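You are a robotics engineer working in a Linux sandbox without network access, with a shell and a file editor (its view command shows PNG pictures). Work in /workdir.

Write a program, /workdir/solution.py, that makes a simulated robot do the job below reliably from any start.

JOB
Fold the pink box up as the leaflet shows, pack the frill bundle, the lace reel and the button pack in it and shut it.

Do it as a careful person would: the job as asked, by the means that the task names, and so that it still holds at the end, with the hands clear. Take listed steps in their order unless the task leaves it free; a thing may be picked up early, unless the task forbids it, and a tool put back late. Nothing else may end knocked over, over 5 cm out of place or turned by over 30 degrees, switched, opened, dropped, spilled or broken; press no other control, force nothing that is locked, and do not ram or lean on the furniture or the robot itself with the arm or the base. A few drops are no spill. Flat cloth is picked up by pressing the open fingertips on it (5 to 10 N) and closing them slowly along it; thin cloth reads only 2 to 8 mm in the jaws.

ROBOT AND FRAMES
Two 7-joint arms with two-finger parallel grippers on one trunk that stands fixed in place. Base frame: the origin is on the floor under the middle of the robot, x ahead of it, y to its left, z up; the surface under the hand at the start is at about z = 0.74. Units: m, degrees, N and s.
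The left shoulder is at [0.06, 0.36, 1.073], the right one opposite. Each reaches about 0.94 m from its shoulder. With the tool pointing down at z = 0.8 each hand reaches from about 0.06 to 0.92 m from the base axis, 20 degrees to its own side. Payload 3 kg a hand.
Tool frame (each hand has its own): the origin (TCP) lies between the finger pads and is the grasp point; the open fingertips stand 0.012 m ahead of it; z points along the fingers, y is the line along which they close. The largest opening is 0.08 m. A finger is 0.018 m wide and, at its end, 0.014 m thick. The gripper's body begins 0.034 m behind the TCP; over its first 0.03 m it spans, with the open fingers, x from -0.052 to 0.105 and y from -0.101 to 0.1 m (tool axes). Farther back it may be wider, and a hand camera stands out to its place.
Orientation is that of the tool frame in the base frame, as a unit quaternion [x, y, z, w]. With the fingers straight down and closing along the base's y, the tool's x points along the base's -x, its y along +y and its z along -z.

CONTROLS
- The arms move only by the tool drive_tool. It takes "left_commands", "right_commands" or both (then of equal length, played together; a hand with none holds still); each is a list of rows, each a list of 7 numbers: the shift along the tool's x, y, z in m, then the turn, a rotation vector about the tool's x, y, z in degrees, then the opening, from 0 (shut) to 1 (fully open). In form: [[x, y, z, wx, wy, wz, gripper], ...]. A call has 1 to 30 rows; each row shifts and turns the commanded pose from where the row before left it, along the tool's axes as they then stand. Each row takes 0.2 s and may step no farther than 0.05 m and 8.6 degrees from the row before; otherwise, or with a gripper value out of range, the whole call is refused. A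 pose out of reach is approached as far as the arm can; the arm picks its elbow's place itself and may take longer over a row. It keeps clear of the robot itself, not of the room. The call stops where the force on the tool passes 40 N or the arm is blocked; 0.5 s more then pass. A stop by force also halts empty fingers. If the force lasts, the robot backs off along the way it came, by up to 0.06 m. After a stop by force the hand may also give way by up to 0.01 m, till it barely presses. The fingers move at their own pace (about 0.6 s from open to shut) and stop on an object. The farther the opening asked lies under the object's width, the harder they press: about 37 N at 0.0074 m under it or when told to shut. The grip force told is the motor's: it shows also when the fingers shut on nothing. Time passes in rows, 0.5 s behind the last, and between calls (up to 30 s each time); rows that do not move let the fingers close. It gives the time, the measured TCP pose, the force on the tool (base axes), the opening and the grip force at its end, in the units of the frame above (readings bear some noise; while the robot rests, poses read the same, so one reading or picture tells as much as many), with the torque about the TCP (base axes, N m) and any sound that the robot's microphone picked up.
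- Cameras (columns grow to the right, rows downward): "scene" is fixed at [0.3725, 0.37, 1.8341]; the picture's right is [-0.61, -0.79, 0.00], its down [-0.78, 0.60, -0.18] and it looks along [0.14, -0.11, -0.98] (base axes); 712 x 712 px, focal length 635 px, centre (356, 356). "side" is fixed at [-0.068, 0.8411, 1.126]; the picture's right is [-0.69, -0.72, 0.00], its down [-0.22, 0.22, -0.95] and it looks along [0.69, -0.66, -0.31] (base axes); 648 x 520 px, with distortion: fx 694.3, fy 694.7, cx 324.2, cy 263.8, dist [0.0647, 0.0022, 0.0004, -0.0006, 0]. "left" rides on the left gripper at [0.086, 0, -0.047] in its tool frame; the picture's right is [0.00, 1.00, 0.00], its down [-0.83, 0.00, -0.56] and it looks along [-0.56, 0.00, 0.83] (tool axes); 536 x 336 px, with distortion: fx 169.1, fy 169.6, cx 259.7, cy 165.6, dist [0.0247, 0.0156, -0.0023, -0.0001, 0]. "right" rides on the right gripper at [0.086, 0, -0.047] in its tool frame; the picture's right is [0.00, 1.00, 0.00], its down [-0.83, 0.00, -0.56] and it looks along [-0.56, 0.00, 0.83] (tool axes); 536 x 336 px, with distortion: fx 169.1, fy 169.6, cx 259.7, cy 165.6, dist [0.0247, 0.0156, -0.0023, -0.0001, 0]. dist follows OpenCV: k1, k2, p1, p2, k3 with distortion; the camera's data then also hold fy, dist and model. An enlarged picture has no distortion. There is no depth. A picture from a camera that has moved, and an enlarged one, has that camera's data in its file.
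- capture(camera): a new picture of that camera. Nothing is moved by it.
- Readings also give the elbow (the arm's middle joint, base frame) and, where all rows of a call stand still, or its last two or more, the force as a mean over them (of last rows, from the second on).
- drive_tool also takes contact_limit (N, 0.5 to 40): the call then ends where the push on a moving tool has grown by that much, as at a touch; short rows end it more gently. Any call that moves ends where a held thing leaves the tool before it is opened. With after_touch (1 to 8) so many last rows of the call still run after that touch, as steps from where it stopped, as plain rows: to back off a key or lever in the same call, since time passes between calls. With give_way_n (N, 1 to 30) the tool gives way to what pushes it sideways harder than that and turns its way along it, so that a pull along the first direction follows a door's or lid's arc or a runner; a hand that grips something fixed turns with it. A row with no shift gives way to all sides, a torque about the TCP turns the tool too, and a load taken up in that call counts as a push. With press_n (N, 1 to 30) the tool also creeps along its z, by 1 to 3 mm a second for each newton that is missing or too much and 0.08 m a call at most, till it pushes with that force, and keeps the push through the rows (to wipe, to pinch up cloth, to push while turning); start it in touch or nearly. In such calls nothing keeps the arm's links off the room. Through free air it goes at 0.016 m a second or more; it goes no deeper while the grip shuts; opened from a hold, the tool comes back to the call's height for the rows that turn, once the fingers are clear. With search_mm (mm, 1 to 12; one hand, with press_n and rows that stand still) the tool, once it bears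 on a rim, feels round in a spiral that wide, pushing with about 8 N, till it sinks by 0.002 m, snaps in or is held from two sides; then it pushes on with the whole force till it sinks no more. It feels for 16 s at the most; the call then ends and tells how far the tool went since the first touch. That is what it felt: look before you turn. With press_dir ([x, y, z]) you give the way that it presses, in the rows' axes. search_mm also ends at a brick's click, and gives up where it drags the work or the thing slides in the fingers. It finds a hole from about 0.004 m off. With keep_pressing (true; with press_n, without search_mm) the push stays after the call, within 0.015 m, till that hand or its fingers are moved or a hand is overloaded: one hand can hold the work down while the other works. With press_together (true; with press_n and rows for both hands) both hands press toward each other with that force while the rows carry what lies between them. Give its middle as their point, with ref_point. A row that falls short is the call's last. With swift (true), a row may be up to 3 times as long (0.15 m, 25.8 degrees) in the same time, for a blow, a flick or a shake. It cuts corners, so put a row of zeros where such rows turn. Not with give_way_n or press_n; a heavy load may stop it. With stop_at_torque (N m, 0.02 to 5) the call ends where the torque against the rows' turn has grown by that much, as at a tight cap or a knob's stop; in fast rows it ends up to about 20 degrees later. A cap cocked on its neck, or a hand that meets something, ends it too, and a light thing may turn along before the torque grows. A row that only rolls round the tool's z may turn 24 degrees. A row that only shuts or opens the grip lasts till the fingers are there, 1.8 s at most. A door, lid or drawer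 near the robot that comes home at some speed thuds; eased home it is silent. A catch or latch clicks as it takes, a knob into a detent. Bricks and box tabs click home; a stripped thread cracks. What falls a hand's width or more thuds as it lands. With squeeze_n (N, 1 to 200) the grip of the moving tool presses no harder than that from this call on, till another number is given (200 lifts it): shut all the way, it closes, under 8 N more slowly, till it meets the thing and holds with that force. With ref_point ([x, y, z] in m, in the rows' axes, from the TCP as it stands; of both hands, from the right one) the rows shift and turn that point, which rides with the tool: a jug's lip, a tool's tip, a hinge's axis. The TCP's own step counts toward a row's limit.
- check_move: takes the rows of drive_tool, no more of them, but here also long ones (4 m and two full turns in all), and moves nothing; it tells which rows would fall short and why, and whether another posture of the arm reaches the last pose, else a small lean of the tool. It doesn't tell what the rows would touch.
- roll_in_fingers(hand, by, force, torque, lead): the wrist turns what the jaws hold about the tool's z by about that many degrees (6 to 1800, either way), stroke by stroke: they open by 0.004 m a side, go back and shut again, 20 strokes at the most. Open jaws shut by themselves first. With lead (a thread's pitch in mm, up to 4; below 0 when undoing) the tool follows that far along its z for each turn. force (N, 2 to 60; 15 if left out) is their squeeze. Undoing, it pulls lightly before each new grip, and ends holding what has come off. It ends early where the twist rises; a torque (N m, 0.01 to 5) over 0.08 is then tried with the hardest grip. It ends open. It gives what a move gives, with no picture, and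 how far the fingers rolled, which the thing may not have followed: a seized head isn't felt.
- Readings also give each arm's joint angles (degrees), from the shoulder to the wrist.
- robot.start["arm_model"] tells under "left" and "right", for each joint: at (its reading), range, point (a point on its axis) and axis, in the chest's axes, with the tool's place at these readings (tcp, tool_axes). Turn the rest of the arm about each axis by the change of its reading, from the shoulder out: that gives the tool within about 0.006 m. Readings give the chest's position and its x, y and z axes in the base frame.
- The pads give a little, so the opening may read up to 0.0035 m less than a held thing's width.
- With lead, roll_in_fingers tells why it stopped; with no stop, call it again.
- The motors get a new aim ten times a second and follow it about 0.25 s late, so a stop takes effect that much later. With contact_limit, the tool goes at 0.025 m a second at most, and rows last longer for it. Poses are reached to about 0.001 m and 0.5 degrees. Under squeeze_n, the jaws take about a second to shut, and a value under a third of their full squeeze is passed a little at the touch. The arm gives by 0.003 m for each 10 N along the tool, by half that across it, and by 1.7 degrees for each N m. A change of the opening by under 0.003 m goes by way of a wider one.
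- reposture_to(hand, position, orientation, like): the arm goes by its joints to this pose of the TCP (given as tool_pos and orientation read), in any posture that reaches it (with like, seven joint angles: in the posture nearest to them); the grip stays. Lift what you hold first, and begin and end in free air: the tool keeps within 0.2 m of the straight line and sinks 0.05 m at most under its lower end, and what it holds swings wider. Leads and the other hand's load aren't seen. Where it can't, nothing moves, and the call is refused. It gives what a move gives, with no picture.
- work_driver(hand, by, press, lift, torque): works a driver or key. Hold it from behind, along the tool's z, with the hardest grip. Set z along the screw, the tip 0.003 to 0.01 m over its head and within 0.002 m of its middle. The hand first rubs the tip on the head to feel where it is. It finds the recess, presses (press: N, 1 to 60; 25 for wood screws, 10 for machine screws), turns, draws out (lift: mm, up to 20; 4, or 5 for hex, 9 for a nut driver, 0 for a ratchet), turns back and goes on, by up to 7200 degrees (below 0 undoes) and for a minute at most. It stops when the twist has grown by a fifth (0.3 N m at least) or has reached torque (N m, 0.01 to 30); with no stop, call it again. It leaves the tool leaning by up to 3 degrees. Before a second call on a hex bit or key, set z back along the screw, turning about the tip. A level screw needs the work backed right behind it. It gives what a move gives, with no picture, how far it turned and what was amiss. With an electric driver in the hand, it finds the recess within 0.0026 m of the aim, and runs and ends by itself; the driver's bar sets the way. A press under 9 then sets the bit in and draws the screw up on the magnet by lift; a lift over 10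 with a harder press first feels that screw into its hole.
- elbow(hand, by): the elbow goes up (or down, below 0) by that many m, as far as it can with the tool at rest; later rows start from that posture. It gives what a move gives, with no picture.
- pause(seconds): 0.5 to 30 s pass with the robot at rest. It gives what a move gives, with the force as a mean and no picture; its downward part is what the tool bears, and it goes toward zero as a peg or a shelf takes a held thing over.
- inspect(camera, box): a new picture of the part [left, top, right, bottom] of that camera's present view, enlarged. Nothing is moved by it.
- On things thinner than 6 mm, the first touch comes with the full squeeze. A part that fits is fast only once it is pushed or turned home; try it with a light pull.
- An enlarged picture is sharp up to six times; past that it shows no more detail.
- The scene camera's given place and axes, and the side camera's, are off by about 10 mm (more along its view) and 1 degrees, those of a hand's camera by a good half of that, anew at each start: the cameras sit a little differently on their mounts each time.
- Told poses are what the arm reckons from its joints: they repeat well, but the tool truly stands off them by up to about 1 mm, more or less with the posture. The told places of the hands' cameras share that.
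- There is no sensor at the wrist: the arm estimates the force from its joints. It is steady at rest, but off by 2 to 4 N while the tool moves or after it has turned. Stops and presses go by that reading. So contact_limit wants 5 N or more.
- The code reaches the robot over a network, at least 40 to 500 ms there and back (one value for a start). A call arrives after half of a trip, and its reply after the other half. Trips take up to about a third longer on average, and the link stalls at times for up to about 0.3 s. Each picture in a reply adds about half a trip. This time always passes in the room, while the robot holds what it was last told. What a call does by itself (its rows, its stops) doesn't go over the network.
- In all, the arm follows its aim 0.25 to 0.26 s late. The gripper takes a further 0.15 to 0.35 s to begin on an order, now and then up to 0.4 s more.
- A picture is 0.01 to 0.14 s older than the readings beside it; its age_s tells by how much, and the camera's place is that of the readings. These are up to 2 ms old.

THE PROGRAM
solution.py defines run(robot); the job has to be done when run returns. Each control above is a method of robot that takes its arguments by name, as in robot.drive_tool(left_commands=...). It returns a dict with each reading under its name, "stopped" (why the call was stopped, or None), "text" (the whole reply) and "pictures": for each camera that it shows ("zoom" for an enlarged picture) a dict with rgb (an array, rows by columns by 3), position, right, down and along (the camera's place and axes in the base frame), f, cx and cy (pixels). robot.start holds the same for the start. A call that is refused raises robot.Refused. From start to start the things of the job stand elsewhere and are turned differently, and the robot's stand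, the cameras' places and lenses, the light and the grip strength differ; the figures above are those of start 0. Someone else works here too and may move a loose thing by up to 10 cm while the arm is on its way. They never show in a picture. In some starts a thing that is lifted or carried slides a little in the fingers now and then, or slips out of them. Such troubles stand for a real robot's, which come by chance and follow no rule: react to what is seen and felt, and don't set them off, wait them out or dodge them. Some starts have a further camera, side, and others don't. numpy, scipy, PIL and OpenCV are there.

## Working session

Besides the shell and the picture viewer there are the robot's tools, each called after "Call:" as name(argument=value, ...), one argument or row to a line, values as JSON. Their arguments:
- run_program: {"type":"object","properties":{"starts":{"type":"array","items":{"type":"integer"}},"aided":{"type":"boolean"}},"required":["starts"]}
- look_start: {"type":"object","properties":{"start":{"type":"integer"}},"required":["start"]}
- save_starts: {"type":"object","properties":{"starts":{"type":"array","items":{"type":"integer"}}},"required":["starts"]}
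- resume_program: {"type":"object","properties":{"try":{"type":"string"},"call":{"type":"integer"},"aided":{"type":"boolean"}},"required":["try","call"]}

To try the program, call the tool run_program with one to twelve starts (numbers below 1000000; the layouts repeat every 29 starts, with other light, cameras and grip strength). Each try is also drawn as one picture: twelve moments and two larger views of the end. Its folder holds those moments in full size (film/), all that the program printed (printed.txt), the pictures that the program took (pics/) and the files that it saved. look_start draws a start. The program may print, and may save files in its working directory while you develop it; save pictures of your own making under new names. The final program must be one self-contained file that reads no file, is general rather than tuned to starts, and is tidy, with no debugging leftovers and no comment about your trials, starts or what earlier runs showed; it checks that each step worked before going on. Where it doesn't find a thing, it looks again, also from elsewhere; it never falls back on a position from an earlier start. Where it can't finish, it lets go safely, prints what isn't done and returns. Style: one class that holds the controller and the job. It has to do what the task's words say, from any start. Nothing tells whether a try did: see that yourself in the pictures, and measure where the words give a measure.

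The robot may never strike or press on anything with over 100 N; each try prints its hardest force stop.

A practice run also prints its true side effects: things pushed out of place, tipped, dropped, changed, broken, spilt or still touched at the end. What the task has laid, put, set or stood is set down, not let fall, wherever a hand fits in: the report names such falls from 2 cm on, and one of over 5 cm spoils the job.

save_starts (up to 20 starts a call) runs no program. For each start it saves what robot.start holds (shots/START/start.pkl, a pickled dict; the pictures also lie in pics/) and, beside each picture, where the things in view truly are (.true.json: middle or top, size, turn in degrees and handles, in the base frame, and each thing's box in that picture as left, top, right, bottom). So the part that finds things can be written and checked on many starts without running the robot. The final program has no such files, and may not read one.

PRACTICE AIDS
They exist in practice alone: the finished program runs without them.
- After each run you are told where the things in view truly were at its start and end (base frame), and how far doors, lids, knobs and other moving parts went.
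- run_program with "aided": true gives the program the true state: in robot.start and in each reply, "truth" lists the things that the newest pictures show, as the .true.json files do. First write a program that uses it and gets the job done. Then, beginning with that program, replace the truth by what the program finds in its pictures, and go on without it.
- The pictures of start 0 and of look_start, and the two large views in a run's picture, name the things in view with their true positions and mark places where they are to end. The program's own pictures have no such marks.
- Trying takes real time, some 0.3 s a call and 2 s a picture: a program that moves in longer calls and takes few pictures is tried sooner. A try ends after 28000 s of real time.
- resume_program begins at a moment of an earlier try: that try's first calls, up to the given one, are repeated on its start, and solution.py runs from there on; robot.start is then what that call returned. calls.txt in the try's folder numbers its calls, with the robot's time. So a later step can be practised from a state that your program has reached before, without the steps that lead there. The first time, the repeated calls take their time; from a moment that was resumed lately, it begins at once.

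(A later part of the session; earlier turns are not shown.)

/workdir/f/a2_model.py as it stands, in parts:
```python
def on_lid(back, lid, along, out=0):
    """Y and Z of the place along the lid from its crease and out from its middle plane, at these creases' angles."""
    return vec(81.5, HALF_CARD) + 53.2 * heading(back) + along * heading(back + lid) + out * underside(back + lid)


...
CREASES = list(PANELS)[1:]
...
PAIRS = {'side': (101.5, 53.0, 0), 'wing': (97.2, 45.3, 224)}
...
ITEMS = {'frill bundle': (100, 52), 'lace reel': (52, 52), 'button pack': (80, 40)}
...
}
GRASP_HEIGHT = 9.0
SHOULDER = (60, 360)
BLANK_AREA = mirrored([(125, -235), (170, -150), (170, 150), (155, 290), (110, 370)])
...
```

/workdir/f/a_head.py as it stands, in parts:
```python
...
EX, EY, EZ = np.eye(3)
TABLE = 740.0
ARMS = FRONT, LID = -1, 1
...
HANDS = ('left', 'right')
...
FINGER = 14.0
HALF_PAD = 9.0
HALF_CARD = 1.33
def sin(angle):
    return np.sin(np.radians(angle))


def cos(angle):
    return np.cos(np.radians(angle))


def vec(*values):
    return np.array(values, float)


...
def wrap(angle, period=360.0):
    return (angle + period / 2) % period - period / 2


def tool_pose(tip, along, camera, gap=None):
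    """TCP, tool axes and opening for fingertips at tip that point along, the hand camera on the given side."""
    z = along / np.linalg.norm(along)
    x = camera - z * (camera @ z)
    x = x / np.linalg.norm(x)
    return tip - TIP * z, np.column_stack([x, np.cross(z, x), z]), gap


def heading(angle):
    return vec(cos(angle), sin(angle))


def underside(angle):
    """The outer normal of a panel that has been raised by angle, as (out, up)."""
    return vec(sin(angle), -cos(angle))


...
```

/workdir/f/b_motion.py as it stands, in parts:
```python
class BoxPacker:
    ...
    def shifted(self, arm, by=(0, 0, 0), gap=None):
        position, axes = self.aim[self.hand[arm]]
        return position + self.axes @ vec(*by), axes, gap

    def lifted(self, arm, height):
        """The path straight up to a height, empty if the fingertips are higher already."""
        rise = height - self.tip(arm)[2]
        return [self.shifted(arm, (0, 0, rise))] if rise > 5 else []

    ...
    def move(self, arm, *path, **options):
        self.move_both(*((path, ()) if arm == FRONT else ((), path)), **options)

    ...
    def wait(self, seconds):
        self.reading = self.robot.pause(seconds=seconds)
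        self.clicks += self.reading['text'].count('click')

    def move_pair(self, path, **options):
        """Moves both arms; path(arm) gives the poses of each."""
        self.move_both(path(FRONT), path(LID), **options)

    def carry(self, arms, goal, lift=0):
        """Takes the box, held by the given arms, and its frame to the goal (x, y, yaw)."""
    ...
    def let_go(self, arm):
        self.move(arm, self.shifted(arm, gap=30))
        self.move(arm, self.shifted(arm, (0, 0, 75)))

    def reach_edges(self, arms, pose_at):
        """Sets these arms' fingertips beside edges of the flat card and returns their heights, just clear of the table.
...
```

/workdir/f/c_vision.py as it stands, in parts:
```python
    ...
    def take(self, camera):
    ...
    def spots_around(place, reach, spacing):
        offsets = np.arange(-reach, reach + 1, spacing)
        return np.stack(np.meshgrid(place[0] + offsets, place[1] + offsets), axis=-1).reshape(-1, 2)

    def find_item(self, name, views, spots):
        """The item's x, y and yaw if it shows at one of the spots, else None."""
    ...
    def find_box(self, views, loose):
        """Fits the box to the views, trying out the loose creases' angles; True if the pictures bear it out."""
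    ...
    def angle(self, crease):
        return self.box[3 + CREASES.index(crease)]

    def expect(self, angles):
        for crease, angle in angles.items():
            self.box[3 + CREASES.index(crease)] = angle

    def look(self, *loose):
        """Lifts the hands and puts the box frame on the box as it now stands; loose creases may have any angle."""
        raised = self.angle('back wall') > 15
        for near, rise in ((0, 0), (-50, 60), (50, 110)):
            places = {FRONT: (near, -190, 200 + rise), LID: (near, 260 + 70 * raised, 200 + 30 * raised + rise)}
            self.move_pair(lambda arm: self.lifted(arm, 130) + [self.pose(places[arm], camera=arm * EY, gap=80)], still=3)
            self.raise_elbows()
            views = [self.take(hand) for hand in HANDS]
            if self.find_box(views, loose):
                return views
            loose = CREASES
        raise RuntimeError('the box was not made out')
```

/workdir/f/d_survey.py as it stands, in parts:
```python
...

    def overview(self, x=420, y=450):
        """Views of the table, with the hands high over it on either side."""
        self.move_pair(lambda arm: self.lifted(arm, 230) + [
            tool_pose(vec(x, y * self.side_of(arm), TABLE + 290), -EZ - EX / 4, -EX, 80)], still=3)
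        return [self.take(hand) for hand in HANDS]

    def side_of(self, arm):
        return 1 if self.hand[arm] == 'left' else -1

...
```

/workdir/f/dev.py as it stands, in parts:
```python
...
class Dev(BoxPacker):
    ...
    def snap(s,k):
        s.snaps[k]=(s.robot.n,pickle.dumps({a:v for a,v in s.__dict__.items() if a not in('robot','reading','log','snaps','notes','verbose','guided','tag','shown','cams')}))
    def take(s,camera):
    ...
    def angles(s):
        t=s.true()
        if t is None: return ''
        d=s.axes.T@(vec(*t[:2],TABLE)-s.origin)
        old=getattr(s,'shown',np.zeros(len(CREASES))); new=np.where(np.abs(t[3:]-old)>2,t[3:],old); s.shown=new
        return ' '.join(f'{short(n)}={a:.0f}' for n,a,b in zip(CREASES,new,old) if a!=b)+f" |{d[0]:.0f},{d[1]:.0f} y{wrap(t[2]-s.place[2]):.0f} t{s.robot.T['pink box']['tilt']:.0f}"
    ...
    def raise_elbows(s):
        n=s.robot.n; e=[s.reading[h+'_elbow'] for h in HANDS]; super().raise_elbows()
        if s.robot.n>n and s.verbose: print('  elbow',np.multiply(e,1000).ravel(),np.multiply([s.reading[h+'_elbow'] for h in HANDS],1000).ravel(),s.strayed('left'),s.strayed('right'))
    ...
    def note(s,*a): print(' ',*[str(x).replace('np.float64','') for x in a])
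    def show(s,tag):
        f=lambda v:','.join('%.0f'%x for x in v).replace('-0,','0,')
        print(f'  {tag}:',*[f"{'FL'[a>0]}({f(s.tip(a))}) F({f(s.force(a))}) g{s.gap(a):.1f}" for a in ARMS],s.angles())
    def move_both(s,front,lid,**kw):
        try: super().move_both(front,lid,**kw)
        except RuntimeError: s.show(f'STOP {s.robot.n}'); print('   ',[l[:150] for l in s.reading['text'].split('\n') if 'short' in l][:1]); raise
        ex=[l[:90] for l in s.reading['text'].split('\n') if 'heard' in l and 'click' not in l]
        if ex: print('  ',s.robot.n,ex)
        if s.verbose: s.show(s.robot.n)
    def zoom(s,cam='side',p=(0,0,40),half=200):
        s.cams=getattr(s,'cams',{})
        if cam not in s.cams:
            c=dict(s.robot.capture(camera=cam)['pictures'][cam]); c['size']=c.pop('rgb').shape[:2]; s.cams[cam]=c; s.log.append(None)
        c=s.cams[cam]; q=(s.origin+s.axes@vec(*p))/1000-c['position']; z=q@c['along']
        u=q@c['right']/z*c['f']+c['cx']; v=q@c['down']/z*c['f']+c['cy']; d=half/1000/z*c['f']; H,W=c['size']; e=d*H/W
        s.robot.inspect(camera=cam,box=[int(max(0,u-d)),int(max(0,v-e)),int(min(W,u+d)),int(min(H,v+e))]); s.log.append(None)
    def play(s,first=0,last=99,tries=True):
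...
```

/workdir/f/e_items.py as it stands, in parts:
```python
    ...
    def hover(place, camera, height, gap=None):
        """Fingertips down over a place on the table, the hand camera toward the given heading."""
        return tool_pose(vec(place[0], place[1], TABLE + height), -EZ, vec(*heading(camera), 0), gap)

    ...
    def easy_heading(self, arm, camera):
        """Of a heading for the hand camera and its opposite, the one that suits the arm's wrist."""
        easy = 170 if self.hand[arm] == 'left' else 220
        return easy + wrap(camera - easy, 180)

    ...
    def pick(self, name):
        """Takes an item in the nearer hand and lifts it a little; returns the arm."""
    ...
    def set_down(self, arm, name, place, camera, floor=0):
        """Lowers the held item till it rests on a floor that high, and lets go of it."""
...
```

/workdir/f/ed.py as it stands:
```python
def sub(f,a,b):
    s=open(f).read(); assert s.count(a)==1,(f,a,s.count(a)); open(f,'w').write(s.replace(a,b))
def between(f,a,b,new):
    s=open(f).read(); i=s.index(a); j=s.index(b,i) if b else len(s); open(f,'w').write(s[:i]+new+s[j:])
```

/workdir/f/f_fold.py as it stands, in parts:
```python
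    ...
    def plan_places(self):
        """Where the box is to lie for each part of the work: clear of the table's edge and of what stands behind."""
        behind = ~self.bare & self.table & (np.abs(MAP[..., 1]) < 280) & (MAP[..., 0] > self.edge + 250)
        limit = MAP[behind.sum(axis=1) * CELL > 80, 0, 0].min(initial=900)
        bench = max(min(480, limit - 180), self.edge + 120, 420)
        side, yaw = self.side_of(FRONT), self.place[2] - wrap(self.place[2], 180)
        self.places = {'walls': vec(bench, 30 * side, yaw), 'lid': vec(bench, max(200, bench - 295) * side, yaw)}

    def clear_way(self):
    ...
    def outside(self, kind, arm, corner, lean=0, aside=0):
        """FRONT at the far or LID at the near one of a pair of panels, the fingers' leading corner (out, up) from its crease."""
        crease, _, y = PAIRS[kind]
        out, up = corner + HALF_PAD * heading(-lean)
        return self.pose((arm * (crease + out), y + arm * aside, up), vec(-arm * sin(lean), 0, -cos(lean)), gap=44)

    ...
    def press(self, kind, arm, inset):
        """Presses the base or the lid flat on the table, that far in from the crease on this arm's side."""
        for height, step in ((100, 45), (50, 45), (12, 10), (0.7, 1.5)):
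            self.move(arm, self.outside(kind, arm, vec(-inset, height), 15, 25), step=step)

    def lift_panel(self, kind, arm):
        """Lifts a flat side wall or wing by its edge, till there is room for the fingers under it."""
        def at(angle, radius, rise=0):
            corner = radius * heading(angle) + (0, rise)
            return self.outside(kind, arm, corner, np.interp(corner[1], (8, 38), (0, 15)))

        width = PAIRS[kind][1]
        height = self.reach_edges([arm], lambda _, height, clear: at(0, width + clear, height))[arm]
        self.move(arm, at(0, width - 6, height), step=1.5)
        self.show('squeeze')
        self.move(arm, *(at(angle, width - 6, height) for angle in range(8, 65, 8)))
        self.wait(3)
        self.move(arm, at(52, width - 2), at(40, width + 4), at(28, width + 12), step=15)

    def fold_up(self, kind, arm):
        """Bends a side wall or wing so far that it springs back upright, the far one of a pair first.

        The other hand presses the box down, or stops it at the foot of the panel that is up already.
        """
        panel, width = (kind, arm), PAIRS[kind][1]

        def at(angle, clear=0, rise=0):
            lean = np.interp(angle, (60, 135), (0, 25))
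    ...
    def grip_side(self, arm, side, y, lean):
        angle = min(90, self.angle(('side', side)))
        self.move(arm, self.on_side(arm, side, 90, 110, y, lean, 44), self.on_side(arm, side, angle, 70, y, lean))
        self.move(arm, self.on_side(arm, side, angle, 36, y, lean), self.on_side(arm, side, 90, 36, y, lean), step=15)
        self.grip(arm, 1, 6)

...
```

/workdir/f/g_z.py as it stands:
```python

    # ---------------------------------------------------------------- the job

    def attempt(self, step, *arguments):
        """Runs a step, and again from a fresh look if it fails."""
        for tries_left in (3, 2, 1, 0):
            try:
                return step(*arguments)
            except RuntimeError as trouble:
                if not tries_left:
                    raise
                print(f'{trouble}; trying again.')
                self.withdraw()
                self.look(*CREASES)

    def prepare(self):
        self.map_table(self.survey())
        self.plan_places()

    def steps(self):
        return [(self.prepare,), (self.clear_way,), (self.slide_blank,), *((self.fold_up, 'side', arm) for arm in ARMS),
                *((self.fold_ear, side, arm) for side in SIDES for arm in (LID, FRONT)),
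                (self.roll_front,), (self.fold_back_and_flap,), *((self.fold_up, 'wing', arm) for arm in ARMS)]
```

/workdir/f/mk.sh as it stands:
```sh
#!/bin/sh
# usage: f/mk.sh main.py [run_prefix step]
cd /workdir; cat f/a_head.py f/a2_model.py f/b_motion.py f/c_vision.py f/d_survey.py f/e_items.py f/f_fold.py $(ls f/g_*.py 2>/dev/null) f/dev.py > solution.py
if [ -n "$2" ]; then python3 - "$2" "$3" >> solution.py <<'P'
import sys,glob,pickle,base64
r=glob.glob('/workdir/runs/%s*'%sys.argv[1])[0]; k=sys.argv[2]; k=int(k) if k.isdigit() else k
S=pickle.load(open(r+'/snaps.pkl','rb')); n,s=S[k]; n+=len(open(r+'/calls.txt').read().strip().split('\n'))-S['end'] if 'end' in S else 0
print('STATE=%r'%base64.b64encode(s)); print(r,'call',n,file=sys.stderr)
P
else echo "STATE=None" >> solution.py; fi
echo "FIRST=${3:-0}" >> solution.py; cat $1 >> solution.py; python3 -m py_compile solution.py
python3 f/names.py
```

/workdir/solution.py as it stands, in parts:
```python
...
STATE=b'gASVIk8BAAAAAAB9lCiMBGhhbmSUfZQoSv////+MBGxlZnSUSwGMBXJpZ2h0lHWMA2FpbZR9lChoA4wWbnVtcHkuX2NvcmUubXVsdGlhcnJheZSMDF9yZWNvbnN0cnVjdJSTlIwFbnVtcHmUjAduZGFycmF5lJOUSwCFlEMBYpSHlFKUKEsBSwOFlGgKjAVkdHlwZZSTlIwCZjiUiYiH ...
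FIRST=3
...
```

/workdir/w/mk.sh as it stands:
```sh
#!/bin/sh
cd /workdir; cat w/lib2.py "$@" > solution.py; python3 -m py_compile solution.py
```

```bash
cd /workdir/f; cat > e.py <<'E'
from ed import *
between('f_fold.py','    def lift_panel(self','    def fold_up(','''    def lift_panel(self, kind, arm):
        """Lifts a flat side wall or wing by its edge; the second stroke gets under what the first has left raised."""
        def at(angle, radius, rise=0):
            corner = radius * heading(angle) + (0, rise)
            return self.outside(kind, arm, corner, np.interp(corner[1], (12, 38), (0, 15)))

        width = PAIRS[kind][1]
        lowest = self.reach_edges([arm], lambda _, height, clear: at(0, width + clear, height))[arm]
        for height in (lowest, lowest + 1.5):
            self.move(arm, at(0, width + 8, height), step=3)
            self.move(arm, at(0, width - 8, height), step=1.5)
            self.move(arm, *(at(angle, width - 8, height) for angle in range(8, 65, 8)), still=6)
            self.show('64')
            self.move(arm, at(52, width - 2), at(40, width + 4), at(28, width + 12), at(10, width + 12), step=15)

''')
sub('f_fold.py','(12, 10), (0.7, 1.5))','(12, 10), (0, 1.5))')
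sub('f_fold.py',"""        self.places = {'walls': vec(bench, 30 * side, yaw), 'lid': vec(bench, max(200, bench - 295) * side, yaw)}
""","""        self.places = {'walls': vec(bench, 30 * side, yaw), 'lid': vec(bench, max(200, bench - 295) * side, yaw),
                       'packing': vec(bench, 0, yaw + 90 * side)}
""")
between('c_vision.py','    def look(self',None,'''    def lookout(self, arm, near=0, rise=0):
        """The path to where a hand's camera has the box in view from the arm's own side."""
        if abs(self.axes[0, 1]) > 0.7:
            pose = self.pose((arm * 280, -20 - near, 190 + rise), camera=arm * EX, gap=80)
        elif arm == LID and self.angle('back wall') > 15:
            pose = self.pose((near, 330, 230 + rise), camera=EY, gap=80)
        else:
            pose = self.pose((near, 35 + arm * 225, 200 + rise), camera=arm * EY, gap=80)
        return self.lifted(arm, 130) + [pose]

    def look(self, *loose):
        """Lifts the hands and puts the box frame on the box as it now stands; loose creases may have any angle."""
        for near, rise in ((0, 0), (-50, 60), (50, 110)):
            self.move_pair(lambda arm: self.lookout(arm, near, rise), still=3)
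            self.raise_elbows()
            views = [self.take(hand) for hand in HANDS]
            if self.find_box(views, loose):
                return views
            loose = CREASES
        raise RuntimeError('the box was not made out')
''')
between('d_survey.py','    def overview(self','    def side_of(','''    def aloft(self, arm, x=420, y=450):
        """The path to a pose high over the arm's own side of the table."""
        return self.lifted(arm, 230) + [tool_pose(vec(x, y * self.side_of(arm), TABLE + 290), -EZ - EX / 4, -EX, 80)]

    def overview(self, *place):
        self.move_pair(lambda arm: self.aloft(arm, *place), still=3)
        return [self.take(hand) for hand in HANDS]

''')
sub('a2_model.py','GRASP_HEIGHT = 9.0\n',"""PACKED = {'frill bundle': (-30, -24, 0), 'lace reel': (-35, 40, 90), 'button pack': (50, 28, 90)}
GRASP_HEIGHT = 9.0
""")
E
python3 e.py
cat >> g_lid.py <<'E'

    def raise_back_wall(self):
        """Stands the back wall up again by pushing on the bent flap."""
        first, flap = self.angle('back wall'), self.angle('flap')

        def at(back, lid, clear=0, rise=0):
            lean, slope = np.interp(back + lid, (40, 105), (25, 10)), back + lid + flap
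            corner = on_lid(back, lid, 153) + 20 * heading(slope) + HALF_CARD * underside(slope) + (clear, rise)
            return self.behind(corner, lean, 0, FINGER, 20)

        self.grip_side(FRONT, FAR, -45, 25)
        self.move(LID, at(first, self.angle('lid'), 70, 70), at(first, self.angle('lid'), 30), step=30)
        self.move(LID, at(first, self.angle('lid'), 3), step=8)
        self.move(LID, *(at(back, min(back / 2, 12)) for back in np.linspace(first + 3, 88, 20)))
        self.show('88')
        self.wait(6)
        self.move(LID, at(80, 10), at(70, 5), at(60, 0), at(50, 0), at(40, 0), at(40, 0, 50))
        self.move(LID, *self.aloft(LID))
        self.let_go(FRONT)
        self.expect({'back wall': 48, 'lid': 3})
        self.look('back wall', 'lid', 'flap')
        self.show('end')
        if self.angle('back wall') < 36:
            raise RuntimeError('the back wall did not stay up')

    def behind(self, corner, lean, gap, offset, x=-10):
        """Fingers that lean back over the lid, their middle that far behind a corner given as (Y, Z)."""
        return self.pose((x, *corner + offset * heading(-lean)), vec(0, -sin(lean), -cos(lean)), gap=gap)

    def turn_box(self, place):
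        """Slides the box to one of its places, holding it by a side wall."""
        goal = self.places[place]
        self.move(LID, *self.aloft(LID))
        self.grip_side(FRONT, FAR, -45, 25)
        self.carry([FRONT], goal)
        self.let_go(FRONT)
        self.look('back wall', 'lid')
        self.show('end')
        if np.linalg.norm(self.place[:2] - goal[:2]) > 25 or abs(wrap(self.place[2] - goal[2])) > 8:
            raise RuntimeError('the box did not follow the hand')

    # ---------------------------------------------------------------- packing

    def in_box(self, x, y, angle):
        """The base frame's x, y and yaw of a place in the box."""
        along = self.axes @ vec(*heading(angle), 0)
        return vec(*(self.origin + self.axes @ vec(x, y, 0))[:2], np.degrees(np.arctan2(along[1], along[0])))

    def pack(self, name):
        """Carries an item low to the box's side, finds the box once more, and sets the item down in it."""
        arm = self.pick(name)
        goal, source = self.in_box(*PACKED[name]), self.items[name][:2]
        camera = self.easy_heading(arm, goal[2])
        beside = goal[:2] + (source - goal[:2]) * min(1, 240 / np.linalg.norm(source - goal[:2]))
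        self.move(-arm, *self.lookout(-arm))
        self.move(arm, self.hover(beside, camera, 42), step=25, swing=6)
        if not self.find_box([self.take(self.hand[-arm])], ()):
            raise RuntimeError('the box is not where it was')
        goal = self.in_box(*PACKED[name])
        camera += wrap(goal[2] - camera, 180)
        self.move(arm, self.hover(beside, camera, 80), self.hover(goal, camera, 80), step=25, swing=6)
        self.show('over')
        if not self.set_down(arm, name, goal, camera, 2 * HALF_CARD):
            raise RuntimeError(f'the {name} met something as it was lowered')
        self.move(arm, self.hover(goal, camera, 130), still=3)
        found = self.find_item(name, [self.take(self.hand[arm])], self.spots_around(goal, 35, 7))
        self.look()
        if found is None:
            raise RuntimeError(f'the {name} is not seen in the box')
        self.items[name] = found
        self.note('at', self.axes.T @ (vec(*found[:2], TABLE) - self.origin))

    # ---------------------------------------------------------------- shutting

    def before(self, y, z):
        """Open fingers that lean back over the front wall, their upper corners at (Y, Z)."""
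        return self.pose((0, *vec(y, z) - HALF_PAD * heading(35)), vec(0, sin(35), -cos(35)), -EY, 70)

    def lower_lid(self):
        """Brings the lid down over the box, with the jaws astride the corner of lid and flap."""
        def astride(back, lid, out=0):
            gap = np.interp(back + lid, (50, 100), (72, 50))
            return self.behind(on_lid(back, lid, 125, HALF_CARD + out), min(58, 150 - back - lid), gap, -gap / 2)

        self.move(FRONT, self.before(-100, 140), self.before(-66, 75), step=30)
        self.move(FRONT, self.before(-66, 60), step=2)
        self.move(LID, astride(42, 0, 50), astride(42, 0, 10), step=25)
        self.move(LID, *map(astride, (48, 54, 60, 66, 72, 78, 84, 88, 90), (0, 1, 3, 5, 8, 11, 14, 17, 22)), step=15)
        self.show('upright'); self.zoom()
        self.move(FRONT, self.before(-66, 72), self.before(-130, 100), self.before(-230, 130), step=35)
        self.move(LID, *(astride(90, lid) for lid in np.linspace(26, 68, 11)), step=12)
        self.show('down'); self.zoom()

    def shut(self):
        """One hand steers lid and back wall by their corner while the other tucks the flap in behind the front wall."""
        def lid(along, slope=22):
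            return on_lid(90, 90 - slope, along, HALF_CARD)

        def astride(slope):
            rear = vec(83.3, 42)
            front = min(map(lambda along: lid(along, slope), np.arange(40, 80, 0.2)),
                        key=lambda point: abs(np.linalg.norm(point - rear) - 68)) - rear
            return self.behind(rear + (8, 0), np.degrees(np.arctan2(front[1], -front[0])), 68, -34)

        self.lower_lid()
        self.move(LID, self.behind(lid(125), 22, 50, -25), self.behind(lid(111), 40, 50, -39), step=10, swing=6)
        self.move(LID, self.behind(lid(60), 40, 50, -39), step=10)
        self.move(LID, self.behind(lid(60), 22, 50, -39), self.behind(lid(138), 18, 50, 39), step=10, swing=4)
        self.move(LID, self.behind(lid(74), 18, 68, 48), astride(21), step=10, swing=4)
        self.show('slide'); self.zoom()
        self.move(FRONT, self.before(-133, 102), step=20)
        self.move(FRONT, *map(self.before, (-103, -91, -81, -69), (102, 95, 86, 80)), step=5)
        self.show('tuck'); self.zoom()
        self.move_both(list(map(self.before, (-69, -70, -70, -71, -72), (76, 72, 69, 69, 69))),
                       list(map(astride, (19, 17, 15, 13, 11))))
        self.show('enter'); self.zoom()
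        self.move(FRONT, self.before(-88, 72), self.before(-113, 110), step=15)
        self.move(LID, *map(astride, (8, 5, 2, 0)))
        self.show('shut')
        self.move(FRONT, self.before(-48, 100), self.before(-48, 75), step=15)
        self.move(FRONT, self.before(-48, 65), step=3)
        self.wait(8)
        self.show('press'); self.zoom()
        self.move(LID, self.shifted(LID, (0, 5, 3)), self.shifted(LID, (0, 20, 100)), step=10)
        self.move(FRONT, self.before(-48, 80), self.before(-103, 150), step=15)
        self.expect({'back wall': 89, 'lid': 92, 'flap': 88})
        self.look('back wall', 'lid')
        self.show('end')
        if self.angle('back wall') + self.angle('lid') < 174:
            raise RuntimeError('the lid did not stay shut')
E
cat > e.py <<'E'
from ed import *
sub('g_z.py',"*((self.fold_up, 'wing', arm) for arm in ARMS)]","""*((self.fold_up, 'wing', arm) for arm in ARMS),
                (self.raise_back_wall,), (self.turn_box, 'packing'), *((self.pack, name) for name in ITEMS),
                (self.turn_box, 'walls'), (self.shut,)]""")
E
python3 e.py; cat > m2.py <<'E'
def run(robot):
    d=Dev(robot,STATE); d.guided=True; d.plan_places(); d.play(FIRST,tries=False)
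E
cd ..; f/mk.sh f/m2.py 064_start15 13
```

```text
/workdir/runs/064_start15 call 258
```

Call:
resume_program(
  try="064_start15",
  call=258,
  aided=true,
)

```text
start 15: the program ran to its end; ended at 546 s after 23 calls; force stops 0; side effects: none; picture: runs/068_start15/film.png
truly, at the start (base frame, m): pink box middle [0.461, -0.08, 0.741], turned 24.0 degrees; frill bundle middle [0.507, 0.34, 0.75], turned 96.0 degrees; pink box inside top [0.461, -0.078, 0.743], turned 24.0 degrees; lace reel middle [0.499, -0.544, 0.75], turned -15.0 degrees; button pack middle [0.4, -0.47, 0.75], turned -50.0 degrees; box leaflet middle [0.815, -0.066, 0.873], turned -103.0 degrees; pink box right side middle [0.579, -0.028, 0.741], turned to 0.0 degrees (shut 90.0, open 0.0); pink box right front ear middle [0.622, -0.126, 0.741], turned to -0.0 degrees (shut 90.0, open 0.0); pink box right back ear middle [0.535, 0.071, 0.741], turned to 0.0 degrees (shut 90.0, open 0.0); pink box inner wall middle [0.53, -0.233, 0.741], turned to -0.0 degrees (shut 90.0, open 0.0); pink box left front ear middle [0.388, -0.23, 0.741], turned to -0.0 degrees (shut 90.0, open 0.0); pink box wall top middle [0.518, -0.206, 0.741], turned to -0.0 degrees (shut 90.0, open 0.0); pink box right lid wing middle [0.482, 0.164, 0.741], turned to 0.0 degrees (shut 90.0, open 0.0); pink box front wall middle [0.505, -0.179, 0.741], turned to -0.0 degrees (shut 90.0, open 0.0); pink box back wall middle [0.418, 0.019, 0.741], turned to -0.0 degrees (shut 90.0, open 0.0); yellow t-shirt middle [0.672, -0.544, 0.748], its own corners (two of the hem, then the upper outer ends) [[0.738, -0.423, 0.742], [0.731, -0.424, 0.756], [0.809, -0.524, 0.749], [0.819, -0.535, 0.75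]], the middle of its top edge [0.576, -0.446, 0.763], 32% lying open
truly, at the end (base frame, m): pink box middle [0.481, 0.001, 0.741], turned -90.0 degrees; frill bundle middle [0.445, 0.411, 0.75], turned 90.0 degrees; pink box inside top [0.482, 0.001, 0.743], turned -90.0 degrees; lace reel middle [0.499, -0.544, 0.75], turned -15.0 degrees; button pack middle [0.4, -0.47, 0.75], turned -50.0 degrees; pink box right side middle [0.481, -0.101, 0.768], turned to 90.3 degrees (shut 90.0, open 0.0); pink box right front ear middle [0.402, -0.071, 0.768], turned to 89.6 degrees (shut 90.0, open 0.0); pink box right back ear middle [0.561, -0.071, 0.768], turned to 86.2 degrees (shut 90.0, open 0.0); pink box wall top middle [0.402, 0.001, 0.795], turned to 79.5 degrees (shut 90.0, open 0.0); pink box right lid wing middle [0.66, -0.097, 0.834], turned to 86.0 degrees (shut 90.0, open 0.0); pink box inner wall middle [0.406, 0.001, 0.77], turned to 99.6 degrees (shut 90.0, open 0.0); pink box front wall middle [0.399, 0.001, 0.768], turned to 89.6 degrees (shut 90.0, open 0.0); pink box left side middle [0.48, 0.103, 0.768], turned to 88.6 degrees (shut 90.0, open 0.0); pink box back wall middle [0.584, 0.001, 0.757], turned to 35.0 degrees (shut 90.0, open 0.0); pink box left front ear middle [0.402, 0.073, 0.769], turned to 89.9 degrees (shut 90.0, open 0.0); pink box lid middle [0.669, 0.001, 0.816], turned to -0.3 degrees (shut 90.0, open 0.0)
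truly, parts that move: pink box right side turns from 90 (shut) to 0 (open) degrees: 0 at the start, 0 to 143.9 on the way, 90.3 at the end; pink box right front ear turns from 90 (shut) to 0 (open) degrees: -0 at the start, -17.1 to 142.3 on the way, 89.6 at the end; pink box right back ear turns from 90 (shut) to 0 (open) degrees: 0 at the start, -17.3 to 143 on the way, 86.2 at the end; pink box inner wall turns from 90 (shut) to 0 (open) degrees: -0 at the start, -0 to 112.1 on the way, 99.6 at the end; pink box left front ear turns from 90 (shut) to 0 (open) degrees: -0 at the start, -22.8 to 146.2 on the way, 89.9 at the end; pink box wall top turns from 90 (shut) to 0 (open) degrees: -0 at the start, -0 to 98 on the way, 79.5 at the end; pink box right lid wing turns from 90 (shut) to 0 (open) degrees: 0 at the start, -0.1 to 146.9 on the way, 86 at the end; pink box front wall turns from 90 (shut) to 0 (open) degrees: -0 at the start, -0 to 90.5 on the way, 89.6 at the end
13 raise_;   88: F(-101,-45,37) F(2,3,-2) g2.5 L(19,52,211) F(-1,2,5) g0.0 fw=90 wt=79 iw=100 bw=87 lid=11 fl=72 sF=90 wF=86 eFf=90 eFb=89 wN=88 eNf=90 eNb=81 |1,1 y0 t0
  end: F(0,-190,200) F(3,5,-3) g80.0 L(2,331,230) F(1,1,-1) g80.0 bw=37 lid=-0 fl=62 eFb=86 sN=89 eNb=84 |2,1 y0 t0
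14 turn_b;   STOP 23: F(-213,-29,167) F(3,-4,-2) g80.0 L(323,-30,215) F(1,-1,2) g80.0  |1,1 y0 t0
    ['right hand out of reach, approached as far as the arm can: row 9 (row 9: joint 5, 6 at its end (1 is at the shoulder); short by 0.007 m and 4.0 degree']
FAILED a pose is out of reach
t 546.3 calls 23 bench [np.float64(480.0), np.float64(480.0), np.float64(480.0)]  |1,1 y0 t0
```

```bash
cd /workdir/f; cat > e.py <<'E'
from ed import *
sub('g_lid.py',"""        self.grip_side(FRONT, FAR, -45, 25)
        self.carry([FRONT], goal)""","""        self.grip_side(FRONT, FAR, -10, 0)
        self.carry([FRONT], goal)""")
sub('g_lid.py',"at(80, 10), at(70, 5), at(60, 0), at(50, 0), at(40, 0), at(40, 0, 50))","at(80, 10), at(70, 5), at(60, 0), at(52, 0, 5), at(45, 0, 20), at(40, 0, 60))")
sub('g_lid.py',"self.expect({'back wall': 48, 'lid': 3})","self.expect({'back wall': 40, 'lid': 0})")
sub('g_lid.py',"if self.angle('back wall') < 36:","if self.angle('back wall') < 28:")
sub('g_lid.py',"""        self.move(LID, astride(42, 0, 50), astride(42, 0, 10), step=25)
        self.move(LID, *map(astride, (48, 54, 60, 66, 72, 78, 84, 88, 90), (0, 1, 3, 5, 8, 11, 14, 17, 22)), step=15)
""","""        first = self.angle('back wall')
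        self.move(LID, astride(first - 3, 0, 50), astride(first - 3, 0, 10), step=25)
        self.move(LID, *(astride(back, np.interp(back, (50, 70, 86, 90), (0, 7, 15, 22))) for back in np.linspace(first, 90, 13)),
                  step=15)
""")
sub('dev.py',"""for a in ARMS],s.angles())""","""for a in ARMS],s.angles(),*([[round(x) for x in s.reading[s.hand[a]+'_joint angles']] for a in ARMS] if getattr(s,'joints',0) else ()))""")
sub('dev.py',"'shown','cams')","'shown','cams','joints')")
E
python3 e.py; cat > m2.py <<'E'
def run(robot):
    d=Dev(robot,STATE); d.guided=True; d.joints=1; d.plan_places(); d.play(FIRST,tries=False)
E
cd ..; f/mk.sh f/m2.py 064_start15 13
```

```text
/workdir/runs/064_start15 call 258
```

Call:
resume_program(
  try="064_start15",
  call=258,
  aided=true,
)

```text
start 15: the program ran to its end; ended at 686 s after 105 calls; force stops 1, the hardest at 47 N; side effects: box lid is still touched; box flap is still touched; picture: runs/069_start15/film.png
truly, at the start (base frame, m): pink box middle [0.461, -0.08, 0.741], turned 24.0 degrees; frill bundle middle [0.507, 0.34, 0.75], turned 96.0 degrees; pink box inside top [0.461, -0.078, 0.743], turned 24.0 degrees; lace reel middle [0.499, -0.544, 0.75], turned -15.0 degrees; button pack middle [0.4, -0.47, 0.75], turned -50.0 degrees; box leaflet middle [0.815, -0.066, 0.873], turned -103.0 degrees; pink box right side middle [0.579, -0.028, 0.741], turned to 0.0 degrees (shut 90.0, open 0.0); pink box right front ear middle [0.622, -0.126, 0.741], turned to -0.0 degrees (shut 90.0, open 0.0); pink box right back ear middle [0.535, 0.071, 0.741], turned to 0.0 degrees (shut 90.0, open 0.0); pink box inner wall middle [0.53, -0.233, 0.741], turned to -0.0 degrees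 (shut 90.0, open 0.0); pink box left front ear middle [0.388, -0.23, 0.741], turned to -0.0 degrees (shut 90.0, open 0.0); pink box wall top middle [0.518, -0.206, 0.741], turned to -0.0 degrees (shut 90.0, open 0.0); pink box right lid wing middle [0.482, 0.164, 0.741], turned to 0.0 degrees (shut 90.0, open 0.0); pink box front wall middle [0.505, -0.179, 0.741], turned to -0.0 degrees (shut 90.0, open 0.0); pink box back wall middle [0.418, 0.019, 0.741], turned to -0.0 degrees (shut 90.0, open 0.0); yellow t-shirt middle [0.672, -0.544, 0.748], its own corners (two of the hem, then the upper outer ends) [[0.738, -0.423, 0.742], [0.731, -0.424, 0.756], [0.809, -0.524, 0.749], [0.819, -0.535, 0.75]], the middle of its top edge [0.576, -0.446, 0.763], 32% lying open
truly, at the end (base frame, m): pink box middle [0.484, -0.059, 0.741], turned 0.0 degrees; frill bundle middle [0.515, -0.077, 0.753], turned -179.0 degrees; pink box inside top [0.484, -0.057, 0.743], turned 0.0 degrees; lace reel middle [0.52, -0.016, 0.753], turned 75.0 degrees; button pack middle [0.435, -0.029, 0.753], turned -90.0 degrees; pink box lid flap middle [0.484, -0.05, 0.932], turned to 23.4 degrees (shut 90.0, open 0.0); pink box lid middle [0.484, 0.008, 0.854], turned to 59.4 degrees (shut 90.0, open 0.0); pink box right lid wing middle [0.583, -0.012, 0.846], turned to 86.1 degrees (shut 90.0, open 0.0); pink box left lid wing middle [0.387, -0.011, 0.846], turned to 88.6 degrees (shut 90.0, open 0.0); pink box wall top middle [0.484, -0.137, 0.795], turned to 79.5 degrees (shut 90.0, open 0.0); pink box front wall middle [0.484, -0.14, 0.768], turned to 89.6 degrees (shut 90.0, open 0.0); pink box inner wall middle [0.484, -0.133, 0.77], turned to 99.6 degrees (shut 90.0, open 0.0);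 pink box back wall middle [0.484, 0.035, 0.765], turned to 62.0 degrees (shut 90.0, open 0.0); pink box right back ear middle [0.557, 0.02, 0.768], turned to 87.9 degrees (shut 90.0, open 0.0); pink box right side middle [0.586, -0.059, 0.768], turned to 89.6 degrees (shut 90.0, open 0.0); pink box left back ear middle [0.412, 0.021, 0.768], turned to 87.9 degrees (shut 90.0, open 0.0)
truly, parts that move: pink box right side turns from 90 (shut) to 0 (open) degrees: 0 at the start, 0 to 90 on the way, 89.6 at the end; pink box right front ear turns from 90 (shut) to 0 (open) degrees: -0 at the start, -0 to 89.6 on the way, 89.6 at the end; pink box right back ear turns from 90 (shut) to 0 (open) degrees: 0 at the start, 0 to 90 on the way, 87.9 at the end; pink box inner wall turns from 90 (shut) to 0 (open) degrees: -0 at the start, -0 to 99.7 on the way, 99.6 at the end; pink box left front ear turns from 90 (shut) to 0 (open) degrees: -0 at the start, -0 to 89.9 on the way, 89.9 at the end; pink box wall top turns from 90 (shut) to 0 (open) degrees: -0 at the start, -0 to 79.5 on the way, 79.5 at the end; pink box right lid wing turns from 90 (shut) to 0 (open) degrees: 0 at the start, 0 to 86.1 on the way, 86.1 at the end; pink box front wall turns from 90 (shut) to 0 (open) degrees: -0 at the start, -0 to 89.6 on the way, 89.6 at the end
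13 raise_;   88: F(-101,-45,37) F(3,2,-3) g2.5 L(19,53,211) F(-2,4,3) g0.0 fw=90 wt=79 iw=100 bw=86 lid=11 fl=72 sF=90 wF=86 eFf=90 eFb=89 wN=88 eNf=90 eNb=81 |1,1 y0 t0 [-8, 29, 17, 128, 40, 26, -120] [18, 24, 34, 110, -9, 41, 54]
  end: F(0,-190,200) F(3,5,-3) g80.0 L(2,331,230) F(1,2,-1) g80.0 bw=36 lid=-0 fl=62 eFb=86 sN=89 eNb=84 |1,1 y0 t0 [-12, -11, 8, 150, 2, 40, -95] [-16, -4, 44, 136, 4, 47, -66]
14 turn_b;   end: F(-280,-21,190) F(1,-4,-3) g79.7 L(282,-24,190) F(1,0,0) g80.0  |2,-1 y0 t0 [27, -12, -16, 153, -6, 39, -75] [-17, -13, 30, 153, 11, 39, -87]
15 pack;   over: F(-279,-21,190) F(3,-4,-2) g79.7 L(-29,-23,80) F(-1,2,-2) g51.3  |2,-1 y-0 t0 [27, -12, -16, 153, -6, 39, -74] [18, 27, 25, 125, -21, 32, -31]
  at [-33. -18.   0.]
16 pack;   over: F(-35,40,80) F(0,0,-1) g50.8 L(280,-20,189) F(-2,-1,2) g80.0  |1,-2 y0 t0 [51, 25, -15, 125, 12, 31, 28] [-5, -12, 17, 153, 5, 38, -83]
  at [-34.6  42.2   0. ]
17 pack;   over: F(50,28,80) F(-5,5,-1) g39.3 L(281,-18,190) F(1,-1,1) g80.0  |2,-3 y-0 t0 [90, 45, -50, 112, 48, 47, 13] [-5, -12, 17, 153, 5, 39, -83]
  at [50.  28.3  0. ]
18 turn_b;   end: F(0,-188,200) F(4,5,1) g79.6 L(4,331,230) F(2,0,1) g80.0  |2,1 y0 t0 [12, -7, 7, 146, 1, 41, -72] [-6, -14, 14, 148, 5, 45, -86]
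19 shut;   upright: F(-1,-73,61) F(6,3,20) g69.6 L(-11,16,196) F(-2,2,24) g65.0 lid=18 fl=30 |1,1 y0 t0 [20, 20, 7, 138, 81, 29, -138] [10, 10, 28, 132, 59, 28, -14]
  STOP 105: F(-1,-237,124) F(3,3,-1) g69.6 L(-15,-19,181) F(-3,2,8) g50.6 bw=62 lid=60 fl=23 eFb=88 eNb=88 |-3,-28 y0 t0 [8, 5, -5, 148, 58, 42, -136] [26, 15, 15, 126, 21, 28, 23]
    []
FAILED stopped in row 6 (left hand): the force on the tool passed its limit at 47 N (the readings are from after the stop); the commanded pose is now the measured one
t 685.5 calls 105 bench [np.float64(480.0), np.float64(480.0), np.float64(480.0)]  |-3,-28 y0 t0
```

```bash
cd /workdir; ls runs/069_start15/pics | tail -8; cat w/v.py
```

```text
403_left.json
403_left.png
404_right.json
404_right.png
410_side.json
410_side.png
411_zoom.json
411_zoom.png
import sys,glob,os
from PIL import Image,ImageDraw
a=sys.argv[1:]+[None]*5
run=sorted(glob.glob('/workdir/runs/*'))[-1] if a[0] in (None,'-') else glob.glob('/workdir/runs/%s*'%a[0])[0]
cols=int(a[1] or 2); W=int(a[2] or 500)
fs=sorted(glob.glob(run+'/pics/*.png'))
if not os.environ.get('ALL'): fs=[f for f in fs if 'zoom' in f]
fs=fs[int(a[3] or 0):int(a[4]) if a[4] else None]
ims=[Image.open(f).convert('RGB') for f in fs]; ims=[i.resize((W,i.height*W//i.width)) for i in ims]
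rows=[ims[i:i+cols] for i in range(0,len(ims),cols)]
M=Image.new('RGB',(W*min(cols,len(ims)),sum(max(i.height for i in r) for r in rows))); y=0;k=0
for r in rows:
    for j,i in enumerate(r):
        M.paste(i,(j*W,y)); ImageDraw.Draw(M).text((j*W+3,y+2),os.path.basename(fs[k])[:-4],fill=(255,255,0)); k+=1
    y+=max(i.height for i in r)
M.save('/workdir/w/v.png'); print(run,len(fs))
```

View /workdir/runs/069_start15/film.png

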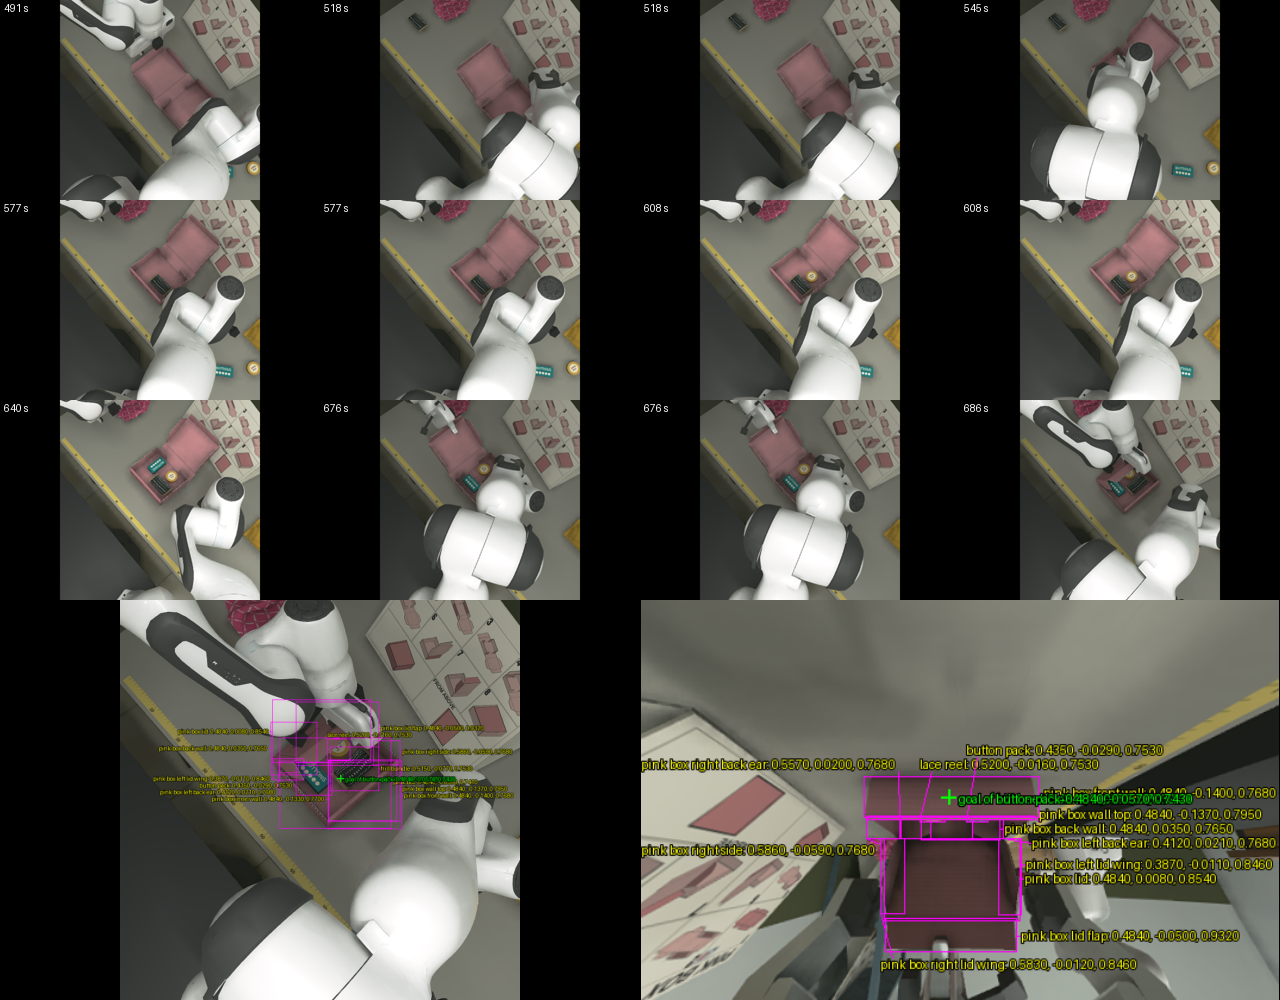

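```bash
cd /workdir/f; cat > e.py <<'E'
from ed import *
sub('g_lid.py',"gap = np.interp(back + lid, (50, 100), (72, 50))","gap = np.interp(back + lid, (94, 110), (78, 50))")
sub('g_lid.py',"self.move(LID, astride(first - 3, 0, 50), astride(first - 3, 0, 10), step=25)","self.move(LID, astride(first, 0, 10, 60))\n        self.move(LID, astride(first, 0, 10), step=15)")
sub('g_lid.py',"def astride(back, lid, out=0):","def astride(back, lid, out=0, away=0):")
sub('g_lid.py',"on_lid(back, lid, 125, HALF_CARD + out)","on_lid(back, lid, 125 + away, HALF_CARD + out)")
E
python3 e.py; cd ..; f/mk.sh f/m2.py 069_start15 19
```

```text
/workdir/runs/069_start15 call 355
```

Call:
resume_program(
  try="069_start15",
  call=355,
  aided=true,
)

```text
start 15: the program ran to its end; ended at 727 s after 31 calls; force stops 0; side effects: none; picture: runs/070_start15/film.png
truly, at the start (base frame, m): pink box middle [0.461, -0.08, 0.741], turned 24.0 degrees; frill bundle middle [0.507, 0.34, 0.75], turned 96.0 degrees; pink box inside top [0.461, -0.078, 0.743], turned 24.0 degrees; lace reel middle [0.499, -0.544, 0.75], turned -15.0 degrees; button pack middle [0.4, -0.47, 0.75], turned -50.0 degrees; box leaflet middle [0.815, -0.066, 0.873], turned -103.0 degrees; pink box right side middle [0.579, -0.028, 0.741], turned to 0.0 degrees (shut 90.0, open 0.0); pink box right front ear middle [0.622, -0.126, 0.741], turned to -0.0 degrees (shut 90.0, open 0.0); pink box right back ear middle [0.535, 0.071, 0.741], turned to 0.0 degrees (shut 90.0, open 0.0); pink box inner wall middle [0.53, -0.233, 0.741], turned to -0.0 degrees (shut 90.0, open 0.0); pink box left front ear middle [0.388, -0.23, 0.741], turned to -0.0 degrees (shut 90.0, open 0.0); pink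 box wall top middle [0.518, -0.206, 0.741], turned to -0.0 degrees (shut 90.0, open 0.0); pink box right lid wing middle [0.482, 0.164, 0.741], turned to 0.0 degrees (shut 90.0, open 0.0); pink box front wall middle [0.505, -0.179, 0.741], turned to -0.0 degrees (shut 90.0, open 0.0); pink box back wall middle [0.418, 0.019, 0.741], turned to -0.0 degrees (shut 90.0, open 0.0); yellow t-shirt middle [0.672, -0.544, 0.748], its own corners (two of the hem, then the upper outer ends) [[0.738, -0.423, 0.742], [0.731, -0.424, 0.756], [0.809, -0.524, 0.749], [0.819, -0.535, 0.75]], the middle of its top edge [0.576, -0.446, 0.763], 32% lying open
truly, at the end (base frame, m): pink box middle [0.48, -0.037, 0.741], turned -1.0 degrees; pink box wall top middle [0.479, -0.115, 0.795], turned to 79.7 degrees (shut 90.0, open 0.0); pink box front wall middle [0.479, -0.118, 0.768], turned to 89.6 degrees (shut 90.0, open 0.0); pink box inner wall middle [0.479, -0.111, 0.77], turned to 99.4 degrees (shut 90.0, open 0.0); pink box lid flap middle [0.479, -0.107, 0.771], turned to 86.8 degrees (shut 90.0, open 0.0); pink box left front ear middle [0.407, -0.114, 0.768], turned to 89.6 degrees (shut 90.0, open 0.0); pink box lid middle [0.48, -0.029, 0.794], turned to 93.0 degrees (shut 90.0, open 0.0); pink box right lid wing middle [0.578, -0.034, 0.773], turned to 88.0 degrees (shut 90.0, open 0.0); pink box left lid wing middle [0.382, -0.031, 0.773], turned to 88.2 degrees (shut 90.0, open 0.0); pink box right side middle [0.582, -0.038, 0.768], turned to 89.5 degrees (shut 90.0, open 0.0); pink box left side middle [0.378, -0.035, 0.768], turned to 89.4 degrees (shut 90.0, open 0.0); pink box back wall middle [0.481, 0.046, 0.768], turned to 87.6 degrees (shut 90.0, open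 0.0); pink scarf middle [0.695, 0.408, 0.758], its own corners [[0.734, 0.384, 0.741], [0.795, 0.49, 0.741], [0.6, 0.502, 0.741], [0.566, 0.341, 0.741]], 37% lying open; box leaflet middle [0.815, -0.066, 0.873], turned -103.0 degrees; yellow t-shirt middle [0.672, -0.544, 0.748], its own corners (two of the hem, then the upper outer ends) [[0.738, -0.423, 0.742], [0.731, -0.424, 0.756], [0.809, -0.524, 0.749], [0.819, -0.535, 0.75]], the middle of its top edge [0.576, -0.446, 0.763], 32% lying open
truly, parts that move: pink box right side turns from 90 (shut) to 0 (open) degrees: 0 at the start, 0 to 90 on the way, 89.5 at the end; pink box right front ear turns from 90 (shut) to 0 (open) degrees: -0 at the start, -0 to 89.6 on the way, 89.6 at the end; pink box right back ear turns from 90 (shut) to 0 (open) degrees: 0 at the start, 0 to 90 on the way, 89.5 at the end; pink box inner wall turns from 90 (shut) to 0 (open) degrees: -0 at the start, -0 to 99.7 on the way, 99.4 at the end; pink box left front ear turns from 90 (shut) to 0 (open) degrees: -0 at the start, -0 to 89.9 on the way, 89.6 at the end; pink box wall top turns from 90 (shut) to 0 (open) degrees: -0 at the start, -0 to 79.7 on the way, 79.7 at the end; pink box right lid wing turns from 90 (shut) to 0 (open) degrees: 0 at the start, 0 to 88 on the way, 88 at the end; pink box front wall turns from 90 (shut) to 0 (open) degrees: -0 at the start, -0 to 89.6 on the way, 89.6 at the end
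19 shut;   upright: F(-1,-73,61) F(6,3,18) g69.7 L(-10,16,188) F(-2,4,6) g50.1 fw=90 wt=80 iw=100 bw=35 lid=22 fl=62 sF=90 wF=86 eFf=90 eFb=85 sN=89 wN=88 eNf=90 eNb=84 |2,1 y0 t0 [20, 20, 7, 138, 81, 29, -139] [14, 11, 23, 132, 64, 29, -19]
  down: F(0,-237,125) F(3,4,0) g69.6 L(-10,-59,100) F(0,3,3) g50.1 bw=90 lid=67 fl=67 eFb=90 eNb=90 |1,-3 y-0 t0 [8, 5, -5, 148, 59, 42, -136] [49, 32, -1, 105, -6, 48, 52]
  slide: F(0,-237,125) F(5,3,-1) g69.6 L(-10,62,61) F(-1,2,5) g68.1 bw=86 lid=69 fl=62 |1,-6 y-1 t0 [8, 5, -5, 148, 59, 42, -136] [-10, 33, 45, 135, 43, 8, -16]
  tuck: F(-1,-76,74) F(2,1,0) g69.7 L(-10,62,61) F(-1,3,4) g68.0 fl=102 |1,-6 y-0 t0 [18, 18, 8, 139, 79, 29, -136] [-10, 33, 45, 135, 43, 8, -16]
  enter: F(0,-80,64) F(4,1,-1) g69.6 L(-11,60,57) F(-2,4,8) g67.9 lid=79 fl=99 |1,-5 y-0 t0 [18, 19, 8, 139, 80, 29, -138] [8, 28, 28, 134, 34, 11, -1]
  shut: F(0,-119,104) F(3,5,0) g69.6 L(-10,58,51) F(-2,3,5) g68.1 bw=88 lid=91 fl=89 |1,-5 y-0 t0 [15, 11, 5, 144, 72, 33, -134] [27, 26, 10, 132, 19, 16, 18]
  press: F(-1,-54,60) F(3,3,3) g69.6 L(-10,57,50) F(-1,1,1) g68.1 lid=93 |1,-6 y-0 t0 [21, 21, 8, 136, 82, 28, -138] [27, 26, 10, 132, 19, 16, 18]
  end: F(-3,-182,200) F(1,4,0) g79.6 L(4,337,230) F(2,0,-1) g80.0 fl=87 |1,2 y0 t0 [14, -7, 4, 147, 1, 40, -72] [12, -13, -4, 148, -1, 45, -81]
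t 727.2 calls 31 bench [np.float64(480.0), np.float64(480.0), np.float64(480.0)]  |1,2 y0 t0
```

```bash
cd /workdir; python3 w/v.py 070 3 430
```

```text
/workdir/runs/070_start15 6
```

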